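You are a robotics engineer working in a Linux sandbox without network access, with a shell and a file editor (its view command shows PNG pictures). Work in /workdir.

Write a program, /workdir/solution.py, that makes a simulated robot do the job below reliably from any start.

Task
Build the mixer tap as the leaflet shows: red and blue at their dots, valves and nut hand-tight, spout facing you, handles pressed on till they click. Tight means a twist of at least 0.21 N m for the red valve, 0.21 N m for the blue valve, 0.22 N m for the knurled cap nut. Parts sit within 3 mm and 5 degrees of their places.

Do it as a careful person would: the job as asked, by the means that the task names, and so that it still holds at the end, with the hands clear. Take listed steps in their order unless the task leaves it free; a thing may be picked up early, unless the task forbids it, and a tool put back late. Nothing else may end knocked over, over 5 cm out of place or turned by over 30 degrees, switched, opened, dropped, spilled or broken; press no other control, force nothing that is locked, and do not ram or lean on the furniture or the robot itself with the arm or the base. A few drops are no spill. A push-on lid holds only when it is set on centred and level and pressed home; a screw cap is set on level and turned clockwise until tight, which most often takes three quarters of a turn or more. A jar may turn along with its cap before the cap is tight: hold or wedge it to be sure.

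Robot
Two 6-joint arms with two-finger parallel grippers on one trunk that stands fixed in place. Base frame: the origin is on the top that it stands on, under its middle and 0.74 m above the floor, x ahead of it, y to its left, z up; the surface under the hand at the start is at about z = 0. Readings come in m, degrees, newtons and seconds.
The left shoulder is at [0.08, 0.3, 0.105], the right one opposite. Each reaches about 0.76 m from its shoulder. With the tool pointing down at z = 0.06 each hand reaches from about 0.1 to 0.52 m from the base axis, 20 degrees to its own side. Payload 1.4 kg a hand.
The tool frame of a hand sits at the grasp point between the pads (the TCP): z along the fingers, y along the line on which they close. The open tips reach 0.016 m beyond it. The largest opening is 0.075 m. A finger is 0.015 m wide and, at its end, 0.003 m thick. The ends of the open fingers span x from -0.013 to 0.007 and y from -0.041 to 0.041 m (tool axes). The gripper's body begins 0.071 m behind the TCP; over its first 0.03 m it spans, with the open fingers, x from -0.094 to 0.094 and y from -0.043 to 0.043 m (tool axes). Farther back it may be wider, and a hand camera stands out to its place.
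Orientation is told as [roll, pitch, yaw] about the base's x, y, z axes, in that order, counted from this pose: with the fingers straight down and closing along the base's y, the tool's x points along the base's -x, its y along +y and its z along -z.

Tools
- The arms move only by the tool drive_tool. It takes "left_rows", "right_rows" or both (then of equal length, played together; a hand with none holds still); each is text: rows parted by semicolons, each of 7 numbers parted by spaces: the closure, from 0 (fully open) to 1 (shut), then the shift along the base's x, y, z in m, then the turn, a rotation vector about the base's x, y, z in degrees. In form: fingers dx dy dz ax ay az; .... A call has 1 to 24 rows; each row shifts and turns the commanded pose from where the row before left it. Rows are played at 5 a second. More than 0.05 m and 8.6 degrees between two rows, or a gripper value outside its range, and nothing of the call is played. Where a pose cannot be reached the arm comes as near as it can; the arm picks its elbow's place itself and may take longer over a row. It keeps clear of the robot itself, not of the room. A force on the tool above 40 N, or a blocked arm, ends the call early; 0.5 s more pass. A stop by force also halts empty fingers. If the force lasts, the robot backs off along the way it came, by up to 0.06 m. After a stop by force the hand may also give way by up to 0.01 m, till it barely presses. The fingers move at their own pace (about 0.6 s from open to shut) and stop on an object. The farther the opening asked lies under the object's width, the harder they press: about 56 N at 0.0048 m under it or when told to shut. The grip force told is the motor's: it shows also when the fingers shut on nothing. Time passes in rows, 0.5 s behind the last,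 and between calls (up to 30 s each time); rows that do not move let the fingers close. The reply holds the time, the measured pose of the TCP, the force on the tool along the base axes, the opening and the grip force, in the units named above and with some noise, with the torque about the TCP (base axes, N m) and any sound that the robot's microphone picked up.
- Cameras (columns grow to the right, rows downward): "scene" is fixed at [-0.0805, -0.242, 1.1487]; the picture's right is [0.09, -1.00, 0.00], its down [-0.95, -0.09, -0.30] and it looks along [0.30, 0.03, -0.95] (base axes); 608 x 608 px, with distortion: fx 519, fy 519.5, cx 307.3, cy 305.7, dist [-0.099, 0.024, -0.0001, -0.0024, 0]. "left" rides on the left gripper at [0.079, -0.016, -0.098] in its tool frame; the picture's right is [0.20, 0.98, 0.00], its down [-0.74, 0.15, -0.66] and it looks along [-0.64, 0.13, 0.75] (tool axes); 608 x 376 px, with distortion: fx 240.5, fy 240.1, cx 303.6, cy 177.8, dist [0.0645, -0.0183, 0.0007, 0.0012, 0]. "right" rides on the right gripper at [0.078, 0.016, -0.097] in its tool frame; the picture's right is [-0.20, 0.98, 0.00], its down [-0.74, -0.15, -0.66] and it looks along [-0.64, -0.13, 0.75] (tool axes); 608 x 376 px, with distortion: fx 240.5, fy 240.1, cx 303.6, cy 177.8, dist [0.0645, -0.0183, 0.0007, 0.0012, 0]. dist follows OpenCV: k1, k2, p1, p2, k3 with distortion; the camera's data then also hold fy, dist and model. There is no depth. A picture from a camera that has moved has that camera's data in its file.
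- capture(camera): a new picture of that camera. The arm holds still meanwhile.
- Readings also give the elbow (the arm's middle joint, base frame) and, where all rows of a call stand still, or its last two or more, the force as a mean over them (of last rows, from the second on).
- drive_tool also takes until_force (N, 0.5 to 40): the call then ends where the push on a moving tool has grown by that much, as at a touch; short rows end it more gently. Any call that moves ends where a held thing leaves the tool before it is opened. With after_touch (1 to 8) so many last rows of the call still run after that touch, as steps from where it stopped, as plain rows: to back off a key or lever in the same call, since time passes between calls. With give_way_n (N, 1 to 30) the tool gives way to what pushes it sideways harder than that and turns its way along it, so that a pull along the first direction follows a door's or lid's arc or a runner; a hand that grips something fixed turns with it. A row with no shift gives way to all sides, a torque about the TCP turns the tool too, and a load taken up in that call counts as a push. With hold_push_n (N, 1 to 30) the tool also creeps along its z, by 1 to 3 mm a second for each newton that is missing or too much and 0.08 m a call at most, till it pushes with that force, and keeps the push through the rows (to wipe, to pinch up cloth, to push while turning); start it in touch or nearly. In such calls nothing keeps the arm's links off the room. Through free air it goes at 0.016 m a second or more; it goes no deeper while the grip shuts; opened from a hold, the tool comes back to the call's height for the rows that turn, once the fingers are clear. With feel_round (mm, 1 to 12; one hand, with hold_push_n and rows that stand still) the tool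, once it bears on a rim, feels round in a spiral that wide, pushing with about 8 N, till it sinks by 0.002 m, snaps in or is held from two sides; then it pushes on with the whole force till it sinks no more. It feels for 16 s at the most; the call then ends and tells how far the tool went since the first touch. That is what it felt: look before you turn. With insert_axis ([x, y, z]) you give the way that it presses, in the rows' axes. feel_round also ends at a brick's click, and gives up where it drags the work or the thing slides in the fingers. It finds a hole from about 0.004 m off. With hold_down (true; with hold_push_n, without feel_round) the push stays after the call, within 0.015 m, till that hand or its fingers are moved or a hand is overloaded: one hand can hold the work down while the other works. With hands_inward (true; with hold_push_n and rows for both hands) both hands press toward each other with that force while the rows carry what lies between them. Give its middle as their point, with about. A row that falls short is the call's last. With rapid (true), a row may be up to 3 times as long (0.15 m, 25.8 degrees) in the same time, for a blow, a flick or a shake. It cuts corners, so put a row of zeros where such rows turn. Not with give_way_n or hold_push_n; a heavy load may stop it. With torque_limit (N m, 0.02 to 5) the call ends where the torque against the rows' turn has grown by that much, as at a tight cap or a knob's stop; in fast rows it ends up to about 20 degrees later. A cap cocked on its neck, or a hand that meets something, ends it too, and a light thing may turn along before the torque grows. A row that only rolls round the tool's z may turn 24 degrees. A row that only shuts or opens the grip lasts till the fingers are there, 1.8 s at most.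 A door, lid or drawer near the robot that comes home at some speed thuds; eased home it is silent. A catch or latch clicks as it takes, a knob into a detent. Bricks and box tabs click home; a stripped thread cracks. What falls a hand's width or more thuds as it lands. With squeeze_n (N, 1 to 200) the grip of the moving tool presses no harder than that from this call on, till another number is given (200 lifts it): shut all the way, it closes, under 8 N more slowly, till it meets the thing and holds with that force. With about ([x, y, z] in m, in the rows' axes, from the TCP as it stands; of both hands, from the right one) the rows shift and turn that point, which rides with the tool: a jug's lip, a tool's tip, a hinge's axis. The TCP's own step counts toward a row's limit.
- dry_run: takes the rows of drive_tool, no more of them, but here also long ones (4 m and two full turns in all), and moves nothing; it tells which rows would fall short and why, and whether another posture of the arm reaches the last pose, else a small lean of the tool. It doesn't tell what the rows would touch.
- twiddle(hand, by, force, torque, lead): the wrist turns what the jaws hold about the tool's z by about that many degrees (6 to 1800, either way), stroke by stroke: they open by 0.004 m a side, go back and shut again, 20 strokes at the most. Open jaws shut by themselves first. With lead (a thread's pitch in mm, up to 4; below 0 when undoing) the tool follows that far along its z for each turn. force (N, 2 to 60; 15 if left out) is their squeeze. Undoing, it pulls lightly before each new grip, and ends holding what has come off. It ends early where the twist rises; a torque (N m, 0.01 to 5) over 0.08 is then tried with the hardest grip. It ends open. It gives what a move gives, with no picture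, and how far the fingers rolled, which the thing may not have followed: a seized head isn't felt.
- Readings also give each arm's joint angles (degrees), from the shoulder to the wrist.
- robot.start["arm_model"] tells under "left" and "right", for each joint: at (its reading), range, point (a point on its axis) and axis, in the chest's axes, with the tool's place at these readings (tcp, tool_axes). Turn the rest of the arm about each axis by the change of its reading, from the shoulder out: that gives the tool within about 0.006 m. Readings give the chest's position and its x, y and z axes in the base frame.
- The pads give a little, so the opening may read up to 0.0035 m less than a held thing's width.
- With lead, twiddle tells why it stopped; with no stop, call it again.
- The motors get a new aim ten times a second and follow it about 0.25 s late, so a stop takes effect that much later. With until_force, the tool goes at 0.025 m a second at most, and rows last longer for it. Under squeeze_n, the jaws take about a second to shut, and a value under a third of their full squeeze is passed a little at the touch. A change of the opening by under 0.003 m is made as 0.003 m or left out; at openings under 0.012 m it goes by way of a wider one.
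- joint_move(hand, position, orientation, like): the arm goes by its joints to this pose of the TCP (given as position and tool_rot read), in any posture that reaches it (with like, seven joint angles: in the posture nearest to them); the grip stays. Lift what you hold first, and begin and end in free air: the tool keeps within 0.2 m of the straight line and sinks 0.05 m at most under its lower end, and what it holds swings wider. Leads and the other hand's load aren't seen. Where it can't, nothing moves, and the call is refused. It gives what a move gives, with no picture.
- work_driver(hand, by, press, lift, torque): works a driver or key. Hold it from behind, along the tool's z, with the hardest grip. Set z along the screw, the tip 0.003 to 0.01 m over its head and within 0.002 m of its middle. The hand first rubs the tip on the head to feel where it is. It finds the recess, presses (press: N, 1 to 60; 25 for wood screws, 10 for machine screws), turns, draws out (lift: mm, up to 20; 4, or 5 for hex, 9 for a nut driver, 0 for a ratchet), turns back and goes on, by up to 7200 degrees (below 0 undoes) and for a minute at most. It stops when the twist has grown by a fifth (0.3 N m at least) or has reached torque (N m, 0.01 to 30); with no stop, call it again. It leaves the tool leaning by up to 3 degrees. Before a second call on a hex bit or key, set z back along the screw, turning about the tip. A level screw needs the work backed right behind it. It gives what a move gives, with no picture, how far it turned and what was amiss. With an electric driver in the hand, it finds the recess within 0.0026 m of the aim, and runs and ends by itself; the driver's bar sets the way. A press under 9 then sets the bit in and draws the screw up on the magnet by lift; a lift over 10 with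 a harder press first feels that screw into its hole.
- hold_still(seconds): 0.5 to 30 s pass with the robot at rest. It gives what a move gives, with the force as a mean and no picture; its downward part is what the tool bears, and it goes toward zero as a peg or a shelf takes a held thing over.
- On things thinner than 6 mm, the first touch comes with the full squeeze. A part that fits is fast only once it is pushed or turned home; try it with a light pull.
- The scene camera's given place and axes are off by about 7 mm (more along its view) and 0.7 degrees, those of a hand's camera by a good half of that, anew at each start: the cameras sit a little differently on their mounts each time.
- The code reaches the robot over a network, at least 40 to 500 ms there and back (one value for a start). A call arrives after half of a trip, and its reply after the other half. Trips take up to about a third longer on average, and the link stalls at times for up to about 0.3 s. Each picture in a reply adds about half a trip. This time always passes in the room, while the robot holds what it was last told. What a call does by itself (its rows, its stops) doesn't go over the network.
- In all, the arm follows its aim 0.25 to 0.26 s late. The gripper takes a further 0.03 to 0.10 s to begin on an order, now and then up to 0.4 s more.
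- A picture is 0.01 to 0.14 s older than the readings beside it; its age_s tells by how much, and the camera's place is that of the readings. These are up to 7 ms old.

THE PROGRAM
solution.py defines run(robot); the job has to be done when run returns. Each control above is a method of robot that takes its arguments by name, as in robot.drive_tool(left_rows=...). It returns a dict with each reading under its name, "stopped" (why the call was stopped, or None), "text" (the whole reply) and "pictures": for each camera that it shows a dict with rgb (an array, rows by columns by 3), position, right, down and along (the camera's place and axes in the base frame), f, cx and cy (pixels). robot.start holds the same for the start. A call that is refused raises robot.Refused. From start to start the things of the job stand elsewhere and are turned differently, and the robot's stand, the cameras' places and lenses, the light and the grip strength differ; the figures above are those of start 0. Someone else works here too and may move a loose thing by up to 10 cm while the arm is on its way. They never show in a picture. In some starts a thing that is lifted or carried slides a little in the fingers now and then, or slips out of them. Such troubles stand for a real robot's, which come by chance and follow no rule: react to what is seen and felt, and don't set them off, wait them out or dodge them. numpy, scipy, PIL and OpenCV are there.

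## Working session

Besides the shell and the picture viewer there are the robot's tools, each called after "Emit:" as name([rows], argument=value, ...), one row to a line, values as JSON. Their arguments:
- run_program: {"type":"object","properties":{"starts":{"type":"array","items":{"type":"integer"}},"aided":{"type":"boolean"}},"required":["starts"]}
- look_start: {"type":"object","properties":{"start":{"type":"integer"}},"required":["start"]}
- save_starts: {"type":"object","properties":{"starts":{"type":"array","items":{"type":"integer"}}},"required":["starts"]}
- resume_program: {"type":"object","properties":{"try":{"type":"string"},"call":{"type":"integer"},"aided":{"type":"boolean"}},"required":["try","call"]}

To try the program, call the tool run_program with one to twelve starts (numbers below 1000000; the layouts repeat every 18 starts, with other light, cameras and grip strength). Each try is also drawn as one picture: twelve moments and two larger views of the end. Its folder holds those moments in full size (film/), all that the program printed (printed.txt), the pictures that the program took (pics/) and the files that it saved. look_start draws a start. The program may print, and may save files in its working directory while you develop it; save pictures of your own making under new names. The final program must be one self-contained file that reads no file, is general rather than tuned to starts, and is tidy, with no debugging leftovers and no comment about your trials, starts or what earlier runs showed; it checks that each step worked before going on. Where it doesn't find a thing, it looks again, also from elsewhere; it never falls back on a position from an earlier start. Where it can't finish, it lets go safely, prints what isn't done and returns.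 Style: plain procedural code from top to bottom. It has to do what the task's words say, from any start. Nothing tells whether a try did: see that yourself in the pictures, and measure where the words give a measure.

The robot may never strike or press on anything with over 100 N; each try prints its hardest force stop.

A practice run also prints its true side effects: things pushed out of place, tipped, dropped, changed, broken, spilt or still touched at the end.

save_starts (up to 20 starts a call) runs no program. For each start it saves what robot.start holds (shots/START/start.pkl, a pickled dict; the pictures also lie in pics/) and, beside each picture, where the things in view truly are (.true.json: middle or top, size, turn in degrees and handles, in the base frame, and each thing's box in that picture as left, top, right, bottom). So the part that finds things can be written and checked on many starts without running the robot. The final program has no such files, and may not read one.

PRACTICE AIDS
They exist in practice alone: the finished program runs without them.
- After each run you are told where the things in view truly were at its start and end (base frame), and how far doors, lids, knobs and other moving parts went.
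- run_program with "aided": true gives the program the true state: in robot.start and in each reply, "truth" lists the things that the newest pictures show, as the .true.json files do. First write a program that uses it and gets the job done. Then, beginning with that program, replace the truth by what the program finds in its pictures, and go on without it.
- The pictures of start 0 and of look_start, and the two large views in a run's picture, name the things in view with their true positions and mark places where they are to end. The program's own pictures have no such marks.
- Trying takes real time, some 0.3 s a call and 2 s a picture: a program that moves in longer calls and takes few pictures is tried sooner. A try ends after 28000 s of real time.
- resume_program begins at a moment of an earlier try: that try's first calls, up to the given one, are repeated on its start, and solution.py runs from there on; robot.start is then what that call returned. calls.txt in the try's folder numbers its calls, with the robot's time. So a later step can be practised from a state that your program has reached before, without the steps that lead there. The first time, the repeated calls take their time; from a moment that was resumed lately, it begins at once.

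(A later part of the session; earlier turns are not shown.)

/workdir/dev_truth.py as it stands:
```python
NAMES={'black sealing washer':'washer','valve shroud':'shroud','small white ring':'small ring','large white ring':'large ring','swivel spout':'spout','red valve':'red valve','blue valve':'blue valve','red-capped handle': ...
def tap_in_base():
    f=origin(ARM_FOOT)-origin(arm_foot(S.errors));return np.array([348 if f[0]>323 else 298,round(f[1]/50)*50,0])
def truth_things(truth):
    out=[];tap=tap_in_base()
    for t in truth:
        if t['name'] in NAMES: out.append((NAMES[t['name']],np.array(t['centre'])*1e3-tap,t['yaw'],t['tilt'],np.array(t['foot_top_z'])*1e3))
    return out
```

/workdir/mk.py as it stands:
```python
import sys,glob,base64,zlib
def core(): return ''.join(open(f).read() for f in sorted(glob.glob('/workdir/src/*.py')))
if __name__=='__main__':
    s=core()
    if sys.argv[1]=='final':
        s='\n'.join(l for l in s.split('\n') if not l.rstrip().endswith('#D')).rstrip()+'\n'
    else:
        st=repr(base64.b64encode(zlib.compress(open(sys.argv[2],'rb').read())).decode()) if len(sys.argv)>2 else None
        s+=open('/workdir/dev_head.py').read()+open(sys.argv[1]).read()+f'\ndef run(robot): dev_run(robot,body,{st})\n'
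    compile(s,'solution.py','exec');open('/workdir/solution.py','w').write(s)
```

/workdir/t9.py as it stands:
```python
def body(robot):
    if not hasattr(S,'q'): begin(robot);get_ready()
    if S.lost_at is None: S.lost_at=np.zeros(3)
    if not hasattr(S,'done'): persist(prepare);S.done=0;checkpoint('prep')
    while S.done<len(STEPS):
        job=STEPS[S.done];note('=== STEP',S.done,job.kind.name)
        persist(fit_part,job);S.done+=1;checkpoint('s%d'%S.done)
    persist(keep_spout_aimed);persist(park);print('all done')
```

```bash
cd /workdir && cat src/i_steps.py src/j_run.py; cat dev_head.py
```

```text
# ---------------------------------------------------------------- putting parts on the tap

def step(name, site, seat, entry, clear, stop, rest=None):
    """Heights of a part's foot: at its seat, where it meets its pin, over the pin's tip, and where it is let go.

    rest is where it then lies, if it has to be screwed or pressed to its seat.
    """
    return Record(kind=KINDS[name], site=np.array([*site, 0.0]), seat=seat, entry=entry, clear=clear, stop=stop,
                  rest=rest or seat)


POST = (0, 0)
STEPS = (
    [step("washer", at, SOCKET_TOP, BOSS_TOP, BOSS_TOP, SOCKET_TOP) for at in SOCKETS.values()]
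    + [step(colour + " valve", at, 70.2, BOSS_TOP, BOSS_TOP, 74.3, 75) for colour, at in SOCKETS.items()]
    + [step("shroud", at, 62.6, 89, 132, 62.6) for at in SOCKETS.values()]
    + [step("small ring", at, 109.5, 132, 132, 116) for at in SOCKETS.values()]
    + [step("large ring", POST, 62.6, POST_TOP, STUD_TOP, 72), step("spout", POST, 66.7, POST_TOP, STUD_TOP, 66.7),
       step("large ring", POST, 115.3, POST_TOP, STUD_TOP, 118), step("nut", POST, 118.5, STUD_TOP, STUD_TOP, 127, 127)]
    + [step(colour + " handle", at, 113.7, 132, 132, 120, 115) for colour, at in SOCKETS.items()])
SPOUT_STEP, NUT_STEP = STEPS[9], STEPS[11]
PECKS = 1.1 * np.array([(0, 0), (0, 0), (1, 0), (-1, 0), (2, 0), (-2, 0), (0, 1), (0, -1), (3, 0), (-3, 0), (1, 1), (-1, -1)])
SPOUT_YAWS = 180 + np.array([0, -15, 15, -30, 30, -45, 45, -60, 60])


def part_pose(job, height, yaw=180):
    return shift(job.site + height * UP) @ spin(2, yaw)


def goal_poses(job):
    return part_pose(job, job.stop, SPOUT_YAWS if job.kind.symmetry == 1 else np.arange(0, 360, 10))


def hover_height(job):
    return job.clear + 12 - job.stop


def assembly(without=None):
    """The outline of the tap with the parts that are on it."""
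    forms = [(TAP, np.eye(4))] + [(item.kind.form, item.pose) for item in S.things if item.fitted and item is not without]
    return Record(edges=np.concatenate([moved_lines(form.edges, pose) for form, pose in forms]),
                  sides=np.concatenate([moved_lines(form.sides, pose) for form, pose in forms]),
                  solids=np.concatenate([moved_solids(form.solids, pose) for form, pose in forms]))


def locate_tap(view, job, item):
    """Where the tap seems to be from here, by the arm's readings; the item may hide some of it."""
    form, hiding = assembly(item), moved_solids(item.kind.form.solids, item.pose)
    pose, _ = best_pose(view, form, shift(grid(*[np.arange(-6, 6.1)] * 2, (-3, 0, 3))), hiding)
    found = fit([view], form, pose, [1.5, 1.5, 1.5, 3, 3, 2], shift(job.site + job.entry * UP), hiding, np.eye(4))
    note("tap", found.match, found.count, found.x)  #D
    keep(view, "tap", [("tap", found.pose)])  #D
    return found.pose if found.match > 0.4 and found.count > 40 else np.eye(4)


def sight(job):
    """Looks at the held part and the tap; returns where the tap seems to be."""
    view = look()
    S.held.pose = view.tool @ S.hold
    tap = locate_tap(view, job, S.held)
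    measure_hold(view, moved_solids(assembly(S.held).solids, tap))
    assist(view, tap)  #D
    return tap


def held_pose(tap):
    """The held part's pose in the tap's frame."""
    return inverse(tap) @ tool() @ S.hold


def line_up(job, tap, height, yaw, offset, across, tries):
    """Holds the part upright with its foot at this height over its place."""
    settle(tap @ shift(offset) @ part_pose(job, height, yaw) @ inverse(S.hold), origin(S.hold), across, 2, tries)


def insert(job):
    """Lowers the held part onto its pin or into its hole, and tries a little aside where it meets the edge."""
    place = placing_pose(goal_poses(job), hover_height(job))
    yaw = yaw_of(place @ S.hold)
    travel(joints_for(lifted(place, hover_height(job))))
    tap = sight(job)
    line_up(job, tap, job.clear + 6, yaw, np.zeros(3), 1.5, 2)
    ahead = unit((job.site - origin(tool() @ CAMERA_MOUNT)) * [1, 1, 0])
    inside = max(job.entry - 6, job.stop + 1.5)
    for along, aside in PECKS:
        offset = along * ahead + aside * np.cross(UP, ahead)
        if job.clear > job.entry:
            line_up(job, tap, job.entry + 5, yaw, offset, 1.5, 2)
        tap = sight(job)
        line_up(job, tap, job.entry + 3, yaw, offset, 0.6, 4)
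        note("peck", along, aside, origin(held_pose(tap)) - job.site - job.entry * UP)  #D
        lower(held_pose(tap)[2, 3] - max(inside - 2.5, job.stop - 1.5), 5)
        note("pecked", origin(held_pose(tap)) - job.site - job.entry * UP, "inside", inside - job.entry)  #D
        if held_pose(tap)[2, 3] < inside:
            lower(held_pose(tap)[2, 3] - job.stop - 5, 7, 8)
            lower(held_pose(tap)[2, 3] - job.stop + 3 * (job.kind.height > 6), 6)
            tap = sight(job)
            note("inserted", origin(held_pose(tap)) - job.site, tilt(held_pose(tap)))  #D
            if held_pose(tap)[2, 3] < max(job.entry - 4, job.stop + 4):
                S.held.fitted = job
                let_go(max(job.clear + FINGER_TIP + 10 - tool()[2, 3], 20))
                return
        nudge(max(job.entry + 9 - held_pose(tap)[2, 3], 9) * UP)
    raise Failed("the %s did not go into its place" % job.kind.name)


def centre_ring(job, item):
    """Pinches a ring lightly across its last grip, so that it drops over the edge that it may hang on."""
    level, width, _ = job.kind.grips[0]
    across = azimuth(-tool()[:3, 0]) + np.array([90, -90, 75, -75, 105, -105, 60, -60])
    poses = np.concatenate([part_pose(job, job.seat, across) @ grasp((level, width, 4), lean) for lean in range(-20, 31, 5)])
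    costs = place_costs(poses, 22, (level, width + 4), nearby(obstacles(item), job.site))
    costs += np.resize(abs(wrap(2 * (across - across[0]))) / 30, len(poses))
    note("pinch", costs.min(), joints_for(poses[costs.argmin()]))  #D
    if np.isfinite(costs.min()):
        set_opening(width + 12)
        travel(joints_for(lifted(poses[costs.argmin()], 22)))
        settle(locate_tap(look(), job, item) @ poses[costs.argmin()], FINGER_TIP * UP, 0.7, 1, 4)
        set_opening(0, squeeze_n=5)
        note("pinched", S.opening)  #D
        set_opening(width + 12)
        withdraw(25)


def measure_fitted(job, item):
    """Measures how a part sits on the tap; returns where the tap seems to be and how well the part shows."""
    view, sort = look(), job.kind
    tap = locate_tap(view, job, item)
    hiding = moved_solids(assembly(item).solids, tap)
    yaw = yaw_of(item.pose)
    turns = spin(2, np.arange(-14, 14.1, 1.5) if sort.symmetry else [0])
    near = shift(grid(*[(-1, 0, 1)] * 2, [0]))
    poses = [best_pose(view, sort.form, ((tap @ near @ part_pose(job, z, yaw))[:, None] @ turns).reshape(-1, 4, 4), hiding)
             for z in np.arange(job.seat - 3, job.clear + 3, 1.0)]
    pose = max(poses, key=lambda best: best[1])[0]
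    lean = 1 if sort.symmetry == 1 else 4
    found = fit([view], sort.form, pose, [lean, lean, 3, 0.7, 0.7, 1.5], None, hiding, None, (2, 1.5, 1.5))
    item.pose = inverse(tap) @ scored(view, sort, found, hiding).pose
    note("fitted", sort.name, found.score, found.match, found.share, origin(item.pose) - job.site - job.seat * UP, "tilt", tilt(item.pose), "yaw", yaw_of(item.pose))  #D
    keep(view, "fitted", [(sort.name, found.pose)])  #D
    truth_of(item)  #D
    return tap, found.score


def look_from(place, points):
    """Brings the camera as near to a place as it can get with these points in its picture."""
    q = lookouts()
    seen, _, eyes = in_sight(q, points)
    travel(q[np.argmin(length(origin(eyes) - place) + 600 * (1 - seen.mean(1)) + 0.1 * abs(q - S.q).max(1))])


def check_seat(job, item):
    """Makes sure, from a second side if need be, that a part lies level and low enough on its place."""
    for side in (None, (-110, 0, 240), (-60, 90, 240)):
        if side:
            look_from(job.site + side, job.site + grid((-30, 30), (-30, 30), (job.seat, job.clear)))
        _, score = measure_fitted(job, item)
        off = origin(item.pose) - job.site - job.rest * UP
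        if score > 0.25 and length(off[:2]) < 3.5 and off[2] < 5 and tilt(item.pose) < 7:
            return
    item.fitted = False
    if score < 0.25:
        forget(item)
    raise Failed("the %s does not sit in its place" % job.kind.name)


# ---------------------------------------------------------------- screwing, swivelling and pressing

TIGHT = 0.45  # N m as the motors tell it: the twist that is asked for, and the joints' friction on top
TUBE_GRIP = np.array([92, 0, 62])


def plan_strokes(job, item):
    """The pose of the hand, on the part, from which it can turn it farthest, and that angle."""
    grip, best = job.kind.grips[0], None
    headings = bearing(job.site) + np.arange(90, -106, -5)
    blocks = nearby(obstacles(item), job.site)
    for lean in (0, 5, 10, 15, 20, 26, 32, 40):
        poses = part_pose(job, (job.seat + job.stop) / 2, headings) @ grasp(grip, lean)
        good = np.isfinite(pose_costs(poses, 6, grip[1] + 12, blocks)) & (abs(joints_for(poses)[:, 5]) < 106)
        for usable, run_of in itertools.groupby(range(len(good)), good.__getitem__):
            places = list(run_of)
            if usable and len(places) > 7 and (best is None or len(places) - 0.4 * lean > best[0]):
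                best = len(places) - 0.4 * lean, poses[places[0]], 5.0 * (len(places) - 4)
    if best is None:
        raise Failed("there is no room to turn the %s" % job.kind.name)
    return best[1:]


def turn(centre, angle, step, **options):
    """Turns the hand about an upright axis; counterclockwise from above."""
    angles = np.linspace(0, angle, int(abs(angle) / step) + 2)
    path = joints_for(shift(centre) @ spin(2, angles) @ shift(-centre) @ tool())
    return play(path[:np.argmax(np.r_[np.isnan(path).any(1), True])], **options)


def turned_from(pose):
    """How far the hand has turned clockwise from a pose."""
    return (yaw_of(pose @ inverse(tool())) + 60) % 360 - 60


def stroke_down(centre, stroke):
    """Turns the gripped part clockwise, by small steps once it resists; tells whether it got tight."""
    start, twists = tool(), [0.0]
    if turn(centre, -stroke, 6, torque_limit=0.25):
        return False
    while turned_from(start) < stroke and len(twists) < stroke / 2 and S.opening > 5:
        turn(centre, -3, 4)
        twists.append(S.reading["right_moment"][2])
        if min(twists[-2:]) > TIGHT:
            note("twists", twists[-12:])  #D
            return True
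    note("twists", len(twists), max(twists))  #D
    return False


def screw_down(job, item):
    """Turns a part clockwise, stroke by stroke, until it is tight."""
    start, stroke = plan_strokes(job, item)
    level, width, reach = job.kind.grips[0]
    note("strokes", stroke, 180 - tilt(start), joints_for(start))  #D
    set_opening(width + 12)
    travel(joints_for(raised(start, job.kind.height - level + reach + 10)))
    for _ in range(int(3200 / stroke)):
        tap = locate_tap(look(), job, item)
        centre = carry(tap, job.site)
        settle(tap @ start, np.zeros(3), 1, 1, 3)
        set_opening(0, squeeze_n=200)
        if abs(S.opening - width) > 4:
            raise Failed("the %s was not gripped" % job.kind.name)
        nudge(-1.5 * UP)
        tight = stroke_down(centre, stroke)
        note("stroke", turned_from(tap @ start), tight, S.opening, S.reading["right_moment"], origin(inverse(tap) @ tool()) - job.site)  #D
        set_opening(width + 12)
        if tight:
            withdraw(job.kind.height - level + reach + 10)
            item.pose = part_pose(job, job.seat)
            return
        turn(centre, turned_from(tap @ start), 7.5)
    raise Failed("the %s did not get tight" % job.kind.name)


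def aim_spout(job, item, slack):
    """Swivels the spout until it faces the robot; tells whether it had to be moved."""
    for tries in range(5):
        look_from(carry(item.pose, [70, 0, 220]), carry(item.pose, [(x, 0, z) for x, z in TUBE_PATH] + [(-25, 0, 50)]))
        tap, score = measure_fitted(job, item)
        off = wrap(180 - yaw_of(item.pose))
        item.pose = part_pose(job, job.seat, 180 - off)
        if score > 0.25 and abs(off) < slack:
            return tries > 0
        holds = np.array([shift(TUBE_GRIP) @ spin(2, heading) @ grasp((0, 15, 7), lean)
                          for heading in (0, 180) for lean in range(-30, 41, 10)])
        blocks = nearby(obstacles(item), job.site) + blocks_of(item)[:1]
        costs = sum(place_costs(pose @ holds, 30, (0, 30), blocks) for pose in (item.pose, part_pose(job, job.seat)))
        if score < 0.25 or not np.isfinite(costs.min()):
            break
        start, goal = (tap @ pose @ holds[costs.argmin()] for pose in (item.pose, part_pose(job, job.seat)))
        set_opening(34)
        travel(joints_for(lifted(start, 30)))
        settle(start, np.zeros(3), 1.5, 1.5, 3)
        set_opening(0, squeeze_n=20)
        turn(carry(tap, job.site), off, 1.5)
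        settle(goal, np.zeros(3), 1, 5, 3)
        note("swivelled", off, S.opening, S.reading["right_force"])  #D
        set_opening(34)
        withdraw(35)
        item.pose = part_pose(job, job.seat)
    raise Failed("the spout does not face the robot")


def press_home(job, item):
    """Presses on a handle's cap with the shut fingers until it clicks."""
    blocks = nearby(obstacles(item), job.site)
    top = job.seat + job.kind.height + 2
    poses = np.array([part_pose(job, top, bearing(job.site)) @ grasp((0, 0, 0), lean) for lean in range(10, 41, 5)])
    pose = poses[np.argmax(np.isfinite(pose_costs(poses, 10, 0, blocks)))]
    set_opening(0, squeeze_n=20)
    travel(joints_for(raised(pose, 25)))
    settle(lifted(locate_tap(look(), job, item) @ pose, 4), FINGER_TIP * UP, 1, 2, 3)
    for pushes in range(1, 21):
        went = nudge(-7 * UP, 3.6)
        note("press", carry(tool(), FINGER_TIP * UP) - job.site, S.reading["right_force"], said())  #D
        clicked = any(sound in S.reading["text"] for sound in ("snap", "click"))
        if clicked or not went or S.reading["right_force"][2] > 36:
            break
    nudge(7 * pushes * went * UP)
    withdraw(40)
    set_opening(50)
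    if not clicked:
        raise Failed("the %s did not click" % job.kind.name)


# ---------------------------------------------------------------- the whole job

def move_aside(plan):
    take(plan)
    put_down(alike(plan.item.kind, plan.goal))


def find_missing(sorts):
    """Looks the table over again, and from close by where a part was lost, until parts of these kinds are known."""
    for radius in (110, 200, 300):
        if any(missing(sort) for sort in sorts):
            take_stock(survey(np.zeros(3), 1000, 14) + survey(S.lost_at, radius, 5))
    return not any(missing(sort) for sort in sorts)


def prepare():
    """Moves the parts that can't go straight to their places, or that the growing tap would shield."""
    find_missing(KINDS.values())
    for item in [item for item in S.things if item.kind.name in KINDS]:
        last = max(i for i, job in enumerate(STEPS) if job.kind is item.kind)
        coming = [b for job in STEPS[:last] for b in blocks_of(thing(job.kind, part_pose(job, job.seat)))]
        direct = [plan.cost for plan in fitting_plans(item, item.pose, STEPS[last], coming)] + [np.inf]
        note("prepare", item.kind.name, direct[0])  #D
        if direct[0] > 9 and item.kind.height > 6:
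            plans = moving_plans(item, STEPS[last], coming)
            if plans and plans[0].cost < direct[0] + 2:
                move_aside(plans[0])


def fetch(job):
    """Gets a part for the step into the hand, in a grasp that can bring it to its place."""
    if not known(job.kind.name) and not find_missing([job.kind]) and not known(job.kind.name):
        raise Failed("the %s was not found" % job.kind.name)
    for _ in range(4):
        items = known(job.kind.name)
        direct = [plan for item in items for plan in fitting_plans(item, item.pose, job)[:1]]
        easy = any(plan.cost < 12 for plan in direct)
        moves = [] if easy else [plan for item in items for plan in moving_plans(item, job)[:1]]
        if not direct + moves:
            forget(items[0])
            break
        plan = min(direct + moves, key=lambda plan: plan.cost + 2 * (plan in moves))
        if plan in direct:
            take(plan)
            return
        move_aside(plan)
    raise Failed("the %s can't be taken where it is" % job.kind.name)


def fitted_by(job):
    return next((item for item in S.things if item.fitted is job), None)


def fit_part(job):
    """Does one step of the leaflet, or what is left of it."""
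    if not fitted_by(job) and missing(job.kind) and length((S.lost_at - job.site)[:2]) < 15:
        S.things.append(thing(job.kind, part_pose(job, job.rest), job))
        S.lost_at = job.site - [20, 0, 0]
        check_seat(job, fitted_by(job))
    if not fitted_by(job):
        find_missing(KINDS.values())
        fetch(job)
        insert(job)
        if job.kind.height < 6 and job.stop > job.entry - 4:
            centre_ring(job, fitted_by(job))
        check_seat(job, fitted_by(job))
    item = fitted_by(job)
    item.pose = part_pose(job, job.rest, yaw_of(item.pose))
    if job.kind.name.endswith(("valve", "nut")):
        screw_down(job, item)
    if job is SPOUT_STEP:
        aim_spout(job, item, 4)
    if job is NUT_STEP:
        keep_spout_aimed()
    if job.kind.name.endswith("handle"):
        press_home(job, item)
    item.pose = part_pose(job, job.seat, yaw_of(item.pose))


def keep_spout_aimed():
    """Swivels the spout back if it has been turned, and then makes sure that the nut is still tight."""
    for _ in range(3):
        if not aim_spout(SPOUT_STEP, fitted_by(SPOUT_STEP), 2.5):
            return
        screw_down(NUT_STEP, fitted_by(NUT_STEP))


def persist(action, *arguments):
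    """Does something, and when it goes wrong frees the hand and tries again."""
    S.tried = []
    for tries in range(10):
        try:
            if tries:
                free_hand()
            return action(*arguments)
        except Failed as problem:
            print("Trouble:", problem)
            note("TROUBLE", problem)  #D
    raise Failed("it went wrong too often")


def get_ready():
    """Finds the tap, learns the arm's errors and finds the parts."""
    raise_hands()
    views = calibrate() + survey(np.zeros(3), 1000, 14)
    checkpoint("cal")  #D
    take_stock(views)
    S.unknown = 0
    checkpoint("det")  #D


def begin(robot):
    S.robot, S.closure, S.held, S.lost_at, S.things, S.clutter = robot, 0.0, None, np.zeros(3), [], []
    S.unknown, S.leaflet, S.table_tone = 85, leaflet_blocks(shift([190, 0, 0]), 330), 0
    S.chance = np.random.default_rng(0)
    take_reading(robot.start)


def park():
    free_hand()
    set_opening(75)
    travel(HIGH_POSTURES[1] + [S.q[0], 0, 0, 0, 0, 0])


# ---- development harness
import pickle,time,traceback,os,io,base64,zlib
np.set_printoptions(precision=2,suppress=True,linewidth=220)
LOG=io.StringIO()
def note(*a):
    print('[%d]'%getattr(getattr(S,'robot',None),'count',0),*[round(float(x),2) if isinstance(x,(float,np.floating)) else x for x in a],file=LOG)
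class Spy:
    def __init__(s,robot,count=0): s._r=robot;s.count=count;s.start=robot.start;s.Refused=robot.Refused;s.log=[];s.truth=robot.start.get('truth')
    def __getattr__(s,name):
        def f(**kw):
            r=getattr(s._r,name)(**kw);s.count+=1
            if r.get('truth'): s.truth=r['truth']
            l={k:v for k,v in r.items() if k!='pictures'};l['pictures']={k:{a:b for a,b in c.items() if a!='rgb'} for k,c in (r.get('pictures') or {}).items()}
            s.log.append(dict(n=s.count,name=name,kw=kw,reply=l,errors=getattr(S,'errors',None),foot=getattr(S,'foot_guess',None)));return r
        return f
class Pk(pickle.Pickler):
    def persistent_id(s,o):
        if isinstance(o,Record) and hasattr(o,'grips'): return ('kind',o.name)
        if isinstance(o,Record) and hasattr(o,'seat'): return ('job',STEPS.index(o))
        if o is Record: return ('cls','')
class Un(pickle.Unpickler):
    def persistent_load(s,p): return Record if p[0]=='cls' else STEPS[p[1]] if p[0]=='job' else {**KINDS,'tray':TRAY,'rest':REST}[p[1]]
def checkpoint(name):
    d={k:v for k,v in vars(S).items() if k!='robot'}
    d['reading']={k:v for k,v in d['reading'].items() if k!='pictures'}
    v=d.get('open_view')
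    if v: d['open_view']=Record(free=v.free,lens=v.lens,dist=v.dist)
    with open('cp_%s.pkl'%name,'wb') as f: Pk(f).dump((S.robot.count,d))
    note('checkpoint',name)
def dev_run(robot,body,state=None):
    t0=time.time();c0=time.process_time();count=0;S.clutter=[];S.lost_at=np.zeros(3);S.tried=[];S.chance=np.random.default_rng(0)
    if state: count,d=Un(io.BytesIO(zlib.decompress(base64.b64decode(state)))).load();vars(S).update(d)
    spy=Spy(robot,count);S.robot=spy
    try: body(spy)
    except Exception: e=traceback.format_exc();note(e);print(e[-900:])
    finally:
        print('calls',spy.count,'real %.0f cpu %.0f'%(time.time()-t0,time.process_time()-c0))
        pickle.dump(spy.log,open('calls.pkl','wb'));open('log.txt','w').write(LOG.getvalue());pickle.dump(KEPT,open('kept.pkl','wb'))
KEPT=[]
def keep(view,tag,items):
    KEPT.append(dict(call=view.call,tag=tag,items=items,hold=getattr(S,'hold',None),truth=S.robot.truth,held=S.held.kind.name if S.held else None,things=[(i.kind.name,i.pose,bool(i.fitted)) for i in S.things]))

exec(open('/workdir/dev_truth.py').read())
ASSIST=False
def said(): return [l for l in S.reading['text'].split('\n') if not l.startswith(('left','right','chest','t:'))]
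def truth_near(sort,pose):
    est=carry(pose,sort.middle if sort.name!='spout' else SPOUT_MID);T=[t for t in truth_things(S.robot.truth or []) if t[0]==sort.name]
    return est,(min(T,key=lambda t:length(t[1]-est)) if T else None)
def truth_of(item):
    est,t=truth_near(item.kind,item.pose)
    if t: note('   TRUE',t[1],'est-true',est-t[1],'tilt',t[3],'yaw',t[2])
def assist(view,tap):
    P=held_pose(tap);est,t=truth_near(S.held.kind,P)
    if t:
        ray=unit(est-origin(inverse(tap)@view.eye));d=(est-t[1])@ray
        note('   HELD est-true',est-t[1],'along ray %.1f'%d,'tilt %.1f true %s'%(tilt(P),t[3]))
        if ASSIST and S.held.kind.name!='spout': S.hold=inverse(view.tool)@tap@shift(-d*ray)@P
SPOUT_MID=[54,0,38]
```

```bash
cd /workdir && cat off.py t.py d2.py runall.sh; cat runs/LAY; ls runs | tail -30
```

```text
# offline helpers: exec(open('off.py').read())
import mk,sys,json,glob
exec(compile(mk.core()+open('/workdir/dev_head.py').read(),'core','exec'))
from mont import mont
LOG=sys.stdout
def calls(run): return {c['n']:c for c in pickle.load(open(f'/workdir/runs/{run}/calls.pkl','rb'))}
def restore(run,name):
    S.held=None;S.things=[];S.unknown=85;S.leaflet=leaflet_blocks(shift([190,0,0]),330);S.table_tone=0;S.clutter=[];S.lost_at=np.zeros(3);S.tried=[];S.chance=np.random.default_rng(0)
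    n,d=Un(open(f'/workdir/runs/{run}/cp_{name}.pkl','rb')).load();vars(S).update(d);return n
def load_view(run,n,C=None):
    C=C or calls(run);k=n
    while 'right_position' not in C[k]['reply']: k-=1
    take_reading(C[k]['reply']);pic=dict(C[n]['reply']['pictures']['right']);fs=sorted(glob.glob(f'/workdir/runs/{run}/pics/*_right.png'),key=lambda f:int(f.split('/')[-1].split('_')[0]));sh=shots(C);pic['rgb']=cv2.imread(fs[len(fs)-len(sh)+sh.index(n)])[:,:,::-1]
    v=make_view(pic,S.q,S.opening);v.call=n;return v
def shots(C): return [n for n,c in C.items() if c['name']=='capture' and 'right' in c['reply']['pictures']]
def overlay(v,items,ctr=None,half=70,scale=4,gamma=.7,mask=False):
    im=((v.rgb/255.)**gamma*255).astype('uint8')
    if mask: im[v.free==0]//=2
    if ctr is None: o=np.zeros(2)
    else:
        m=np.clip(project(v,np.array(ctr,float)),-200,800).astype(int);o=m-half;im=np.pad(im,((400,600),(400,400),(0,0)))[o[1]+400:o[1]+400+2*half,o[0]+400:o[0]+400+2*half]
    im=cv2.resize(im,None,fx=scale,fy=scale,interpolation=cv2.INTER_CUBIC)
    for k,(form,pose,*scr) in enumerate(items):
        for u in (project(v,seen_outline(v,form,pose,scr[0] if scr else None)[0])-o+.5)*scale-.5: cv2.circle(im,(int(round(u[0])),int(round(u[1]))),1 if scale>1.5 else 0,[(0,255,0),(255,0,255),(0,255,255),(255,255,0)][k%4],-1)
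    return im
def kept(run,sel=lambda k:True,half=80,scale=2.5,cols=4,dots=True,out='v/a.png'):
    C=calls(run);ims=[];lab=[]
    for k in pickle.load(open(f'/workdir/runs/{run}/kept.pkl','rb')):
        if not sel(k): continue
        v=kept_view(run,k,C);items=[(assembly() if n=='tap' else KINDS[n].form,p) for n,p in k['items']]
        n,p=k['items'][0]
        ims.append(overlay(v,items*dots,None,scale=1.3)[:340] if n=='tap' and half<100 else overlay(v,items*dots,carry(p,[0,0,90] if n=='tap' else KINDS[n].middle),half,scale));lab.append('%d %s'%(k['call'],k['tag']))
    mont(ims,cols,out,lab)
def kept_view(run,k,C):
    if getattr(S,'tone_of',None)!=run:
        f=sorted(glob.glob(f'/workdir/runs/{run}/cp_*.pkl'));S.table_tone=Un(open(f[0] if 'cal' not in f[0] else f[1],'rb')).load()[1]['table_tone'] if f else np.array([.2,-.4,5]);S.tone_of=run
    S.errors=C[k['call']]['errors'];S.foot_guess=C[k['call']]['foot'];AK={**KINDS,'tray':TRAY,'rest':REST}
    S.things=[Record(kind=AK[n],pose=p,fitted=f) for n,p,f in k['things']];return load_view(run,k['call'],C)
def fit_dims(build,x0,obs,free=None,reaches=(4,3,2,1.5,1.5,1.2,1.2),sx=1.0):
    """obs: list of [view,pose,spread,hiding]; joint fit of dimensions and poses"""
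    x=np.array(x0,float);free=list(range(len(x))) if free is None else free;pri=[o[1] for o in obs]
    for reach in reaches:
        H=np.eye(len(free))/sx**2;g=(np.array(x0,float)-x)[free]/sx**2;form=build(x);res=[]
        for o,p0 in zip(obs,pri):
            v=o[0];f=fit([v],form,o[1],o[2],None,o[3],p0,(reach,reach));o[1]=f.pose
            P,W=seen_outline(v,form,f.pose,o[3])
            if len(P)<8: continue
            uv,n=normals(v,P,W);gap,w=nearest_edges(v,uv,n,reach);res+=list(gap[w>.5]);w=w/(1+(3*gap/reach)**2)/.6
            J=[]
            for i in free:
                y=x.copy();y[i]+=.002;Q=seen_outline(v,build(y),f.pose,o[3])[0]
                d=length(P[:,None]-Q[None]);k=d.argmin(1);J.append(((project(v,Q[k])-uv)*n).sum(1)/.002*(d.min(1)<.02))
            piv=shift(origin(f.pose));K=((project(v,carry(piv@motion(.01*np.eye(6))@inverse(piv),P))-uv)*n).sum(2)/.01
            J=np.array(J);A=np.linalg.inv((K*w)@K.T+np.diag(1/np.array(o[2],float)**2));B=(J*w)@K.T
            H+=(J*w)@J.T-B@A@B.T;g+=J@(w*gap)
        x[free]+=np.linalg.solve(H,g)
    print('dims',x,'sd',np.sqrt(np.diag(np.linalg.inv(H))),'median gap',np.median(np.abs(res)).round(2),len(res));return x
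exec(open('off.py').read())
LOG=io.StringIO()
run=sys.argv[1];restore(run,'det');t0=time.time();out=[]
def move_aside(plan):
    out.append('   move %s cost %.1f lean %d grip %s to %s'%(plan.item.kind.name,plan.cost,plan.lean,plan.grip,origin(plan.goal).round()));plan.item.pose=plan.goal
prepare()
o=[]
for job in STEPS:
    L=known(job.kind.name)
    if not L: o.append('none');continue
    direct=sorted((p for i in L for p in fitting_plans(i,i.pose,job)),key=lambda p:p.cost)
    if not direct or direct[0].cost>12:
        m=moving_plans(L[0],job);out.append('   %s direct %s moves %s at %s tilt %d yaw %d r %d'%(job.kind.name,[round(p.cost,1) for p in direct[:1]],[round(p.cost,1) for p in m[:1]],carry(L[0].pose,job.kind.middle).round(),tilt(L[0].pose),azimuth(L[0].pose[:3,2]),length(origin(L[0].pose)-origin(arm_foot(S.errors)))))
    it=direct[0].item if direct else L[0];o.append('%.0f/%d'%(direct[0].cost,direct[0].lean) if direct else 'X')
    it.fitted=True;it.pose=part_pose(job,job.seat)
print(run,'%.0fs'%(time.time()-t0),' '.join(o));print('\n'.join(out))
exec(open('off.py').read());exec(open('dev_truth.py').read())
if len(sys.argv)<3: LOG=io.StringIO()
run=sys.argv[1]
restore(run,'cal');n0=Un(open(f'runs/{run}/cp_cal.pkl','rb')).load()[0];C=calls(run);vs=[load_view(run,n,C) for n in shots(C) if n<=n0 or run<'020']
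T={}
for c in C.values():
    for t in c['reply'].get('truth') or []:
        if c['n']<=n0 or run<'020': T[(t['name'],tuple(t['centre']))]=t
TT=truth_things(T.values());t0=time.time()
take_stock(vs);o=[]
for sort in KINDS.values():
    o+=['MISSING '+sort.name]*missing(sort)
    for i in known(sort.name):
        p=carry(i.pose,sort.middle if sort.name!='spout' else [54.5,0,37]);d=min([length((t[1]-p)) for t in TT if t[0]==sort.name]+[999])
        if d>5: o.append('%s off %.0f %s'%(sort.name,d,p.round()))
S.unknown=0;S.robot=Record(count=max(C))
if run<'020': os.chdir('runs/'+run);checkpoint('det')
print(run,'%.0fs'%(time.time()-t0),o)
cat runs/LAY | xargs -P2 -n1 env OMP_NUM_THREADS=1 OPENBLAS_NUM_THREADS=1 python "$@"
008_start0
008_start1
010_start2
010_start3
010_start4
010_start6
010_start9
019_start10
019_start11
019_start12
019_start13
019_start14
019_start15
019_start16
019_start17
019_start5
019_start7
019_start8
018_start4
019_start10
019_start11
019_start12
019_start13
019_start14
019_start15
019_start16
019_start17
019_start5
019_start7
019_start8
020_start7
021_start7
022_start7
023_start7
024_start4
025_start18
025_start20
025_start21
025_start22
025_start23
025_start24
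025_start26
025_start27
025_start28
025_start29
025_start30
025_start31
LAY
```

```bash
cd /workdir && export OMP_NUM_THREADS=1 && time timeout 570 bash runall.sh d2.py
```

```text
008_start0 51s []
008_start1 79s []
010_start2 52s []
010_start3 55s []
010_start4 51s []
010_start6 45s []
010_start9 50s []
019_start10 49s []
019_start11 48s []
019_start12 50s []
019_start13 51s []
019_start14 49s []
019_start15 46s ['small ring off 7 [-32. 239.  14.]']
019_start16 46s []
019_start17 41s []
019_start5 44s []
019_start7 41s []
019_start8 42s []
real	7m45.217s
user	14m40.140s
sys	0m8.878s
```

```bash
cd /workdir && export OMP_NUM_THREADS=1 && time timeout 570 bash runall.sh t.py
```

```text
008_start0 32s 2/5 2/5 6/55 6/-45 2/20 2/20 2/15 2/15 1/15 2/20 2/15 3/15 2/20 7/-30
   move red valve cost 12.1 lean 100 grip (26, 30, 5) to [-128.  -51.   15.]
008_start1 45s 2/5 2/5 7/-45 9/65 1/15 2/15 2/10 2/10 2/10 26/75 2/15 2/15 2/15 1/15
   move red valve cost 9.3 lean 80 grip (26, 30, 5) to [-184. -300.   15.]
   move red handle cost 2.9 lean 5 grip (21, 50, 6) to [-100.  100.    0.]
   spout direct [np.float64(26.3)] moves [np.float64(24.7)] at [102.  31.  28.] tilt 88 yaw -22 r 361
010_start2 28s 2/10 2/10 6/55 9/65 2/20 2/20 3/15 3/15 2/15 2/20 3/25 3/15 2/20 4/40
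   move red valve cost 13.5 lean 90 grip (50, 7.5, 4) to [-77.  38.  15.]
010_start3 36s 2/10 2/15 2/20 6/55 2/20 2/20 3/20 5/30 3/25 2/20 5/30 3/15 6/45 3/30
   move blue valve cost 8.6 lean 100 grip (26, 30, 5) to [-71.  88.  15.]
010_start4 39s 2/15 2/15 2/20 7/60 2/20 2/20 3/20 5/30 4/25 2/20 6/35 3/15 6/40 2/20
   move blue valve cost 9.1 lean 100 grip (26, 30, 5) to [-139.   77.   15.]
   move nut cost 5.5 lean 0 grip (10, 35, 5.5) to [-200.   20.    0.]
010_start6 27s 2/10 2/5 9/65 6/-45 2/20 2/20 3/15 3/15 2/15 2/20 3/25 3/15 2/20 2/20
   move blue valve cost 12.7 lean -90 grip (26, 30, 5) to [  90. -172.   15.]
010_start9 29s 2/10 3/20 8/-45 8/60 2/20 2/20 4/25 5/30 4/25 2/15 6/35 3/15 2/25 2/15
   move blue valve cost 10.7 lean 100 grip (26, 30, 5) to [-78.  58.  15.]
   move nut cost 5.3 lean 0 grip (10, 35, 5.5) to [ -40. -200.    0.]
019_start10 36s 2/10 3/15 2/25 7/55 2/20 9/50 3/20 5/30 4/25 2/20 6/35 3/15 3/30 2/20
   move blue valve cost 8.6 lean 100 grip (26, 30, 5) to [-86.  12.  15.]
019_start11 35s 3/15 4/25 6/-45 6/-45 2/25 2/20 4/30 6/35 5/35 3/25 8/45 3/20 3/25 2/10
   move red valve cost 12.7 lean -90 grip (26, 30, 5) to [-80.  64.  15.]
   move blue valve cost 12.7 lean -90 grip (26, 30, 5) to [  91. -178.   15.]
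019_start12 24s 2/10 3/20 2/25 9/-60 2/20 2/20 3/20 5/30 3/25 2/15 6/35 3/10 6/45 2/20
   move blue valve cost 13.0 lean 85 grip (26, 30, 5) to [-70.  12.  15.]
019_start13 36s 2/10 2/10 1/15 6/55 2/20 2/20 3/15 3/15 2/20 2/20 3/25 3/15 2/20 3/30
   move blue valve cost 7.8 lean 95 grip (26, 30, 5) to [-85. -73.  15.]
019_start14 38s 2/10 2/10 6/-45 5/-45 2/20 2/20 3/15 4/20 3/25 2/20 5/30 3/15 2/20 2/20
   move red valve cost 9.2 lean -90 grip (26, 30, 5) to [-80. 144.  15.]
   move blue valve cost 13.0 lean -65 grip (50, 7.5, 4) to [ 129. -293.   15.]
019_start15 28s 2/10 2/10 5/-45 7/-40 2/20 2/25 3/15 6/15 2/15 2/20 2/15 3/15 2/20 2/15
   move red valve cost 9.4 lean -80 grip (26, 30, 5) to [ -39. -223.   15.]
019_start16 34s 2/15 3/25 3/30 14/70 2/25 3/20 4/25 7/35 5/30 4/20 9/45 3/10 3/25 2/20
   blue valve direct [np.float64(14.5)] moves [np.float64(17.4)] at [ 15. 152.  15.] tilt 92 yaw 133 r 462
019_start17 33s 2/10 2/5 1/10 6/60 2/20 2/25 3/15 3/15 2/15 2/20 2/15 4/30 2/20 2/20
   move blue valve cost 15.5 lean 100 grip (50, 7.5, 4) to [-95.  61.  15.]
   move blue handle cost 6.4 lean -25 grip (21, 50, 6) to [-180. -260.    0.]
019_start5 25s 2/10 2/10 7/-50 6/-45 2/30 4/40 3/15 3/20 2/20 2/20 4/25 3/15 2/20 2/20
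   move blue valve cost 10.7 lean -70 grip (26, 30, 5) to [  31. -195.   15.]
019_start7 23s 2/10 2/15 5/-45 5/-40 2/25 2/20 3/20 3/20 2/20 2/20 4/25 3/15 2/25 4/35
   move red valve cost 19.0 lean -85 grip (50, 7.5, 4) to [  10. -250.   15.]
019_start8 23s 2/10 2/15 2/25 5/-45 2/25 2/20 4/20 5/30 4/30 2/20 7/35 3/20 2/25 5/40
   move blue valve cost 12.5 lean -75 grip (26, 30, 5) to [  51. -205.   15.]
real	4m52.600s
user	9m23.047s
sys	0m10.919s
```

```bash
cd /workdir && python mk.py t9.py && cat lg.py st.py | head -60
```

```text
import sys,re
run=sys.argv[1];pat=sys.argv[2] if len(sys.argv)>2 else '.';a=int(sys.argv[3]) if len(sys.argv)>3 else 0;b=int(sys.argv[4]) if len(sys.argv)>4 else 10**9
n=0
for l in open(f'/workdir/runs/{run}/log.txt'):
    m=re.match(r'\[(\d+)\]',l)
    if m:n=int(m.group(1))
    if a<=n<=b and re.search(pat,l): print(re.sub(r'\[ ','[',re.sub(r' +',' ',l.rstrip())).replace(' ]',']'))
import sys,re,glob,numpy as np,collections
D=collections.defaultdict(lambda:collections.defaultdict(list))
for f in sorted(glob.glob(f'runs/{sys.argv[1]}_*/log.txt')):
    st=None;s=f.split('start')[1].split('/')[0];first=True
    for l in open(f):
        num=lambda t:[float(x) for x in re.findall(r'-?\d+\.?\d*(?:e-?\d+)?',t)]
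        b=l.split('] ',1)[-1].strip()
        if b.startswith('=== STEP'): st=b[9:];D[st]['pecks'].append(0);first=True
        if st is None: continue
        if b.startswith('peck '): D[st]['pecks'][-1]+=1
        if b.startswith('gripped'): D[st]['open'].append(num(b)[0])
        if b.startswith('HELD') and D[st]['pecks'][-1]==0: v=num(b);D[st]['held'].append((s,np.hypot(v[0],v[1]),v[3],v[4]-v[5]))
        if b.startswith('TRUE') and first: v=num(b);first=False;D[st]['true'].append('%s:%d/%d'%(s,v[2],v[6]))
for st,d in D.items():
    h=np.array([x[1:] for x in d['held']]).reshape(-1,3)
    print(st,'pecks',*d['pecks'],'| open %.1f-%.1f'%(min(d['open']+[99]),max(d['open']+[0])),'| xy err med %.1f max %.1f depth %.1f tilt sd %.1f'%(np.median(h[:,0]),h[:,0].max(),np.median(h[:,1]),h[:,2].std()) if len(h) else '','|',*d['true'])
```

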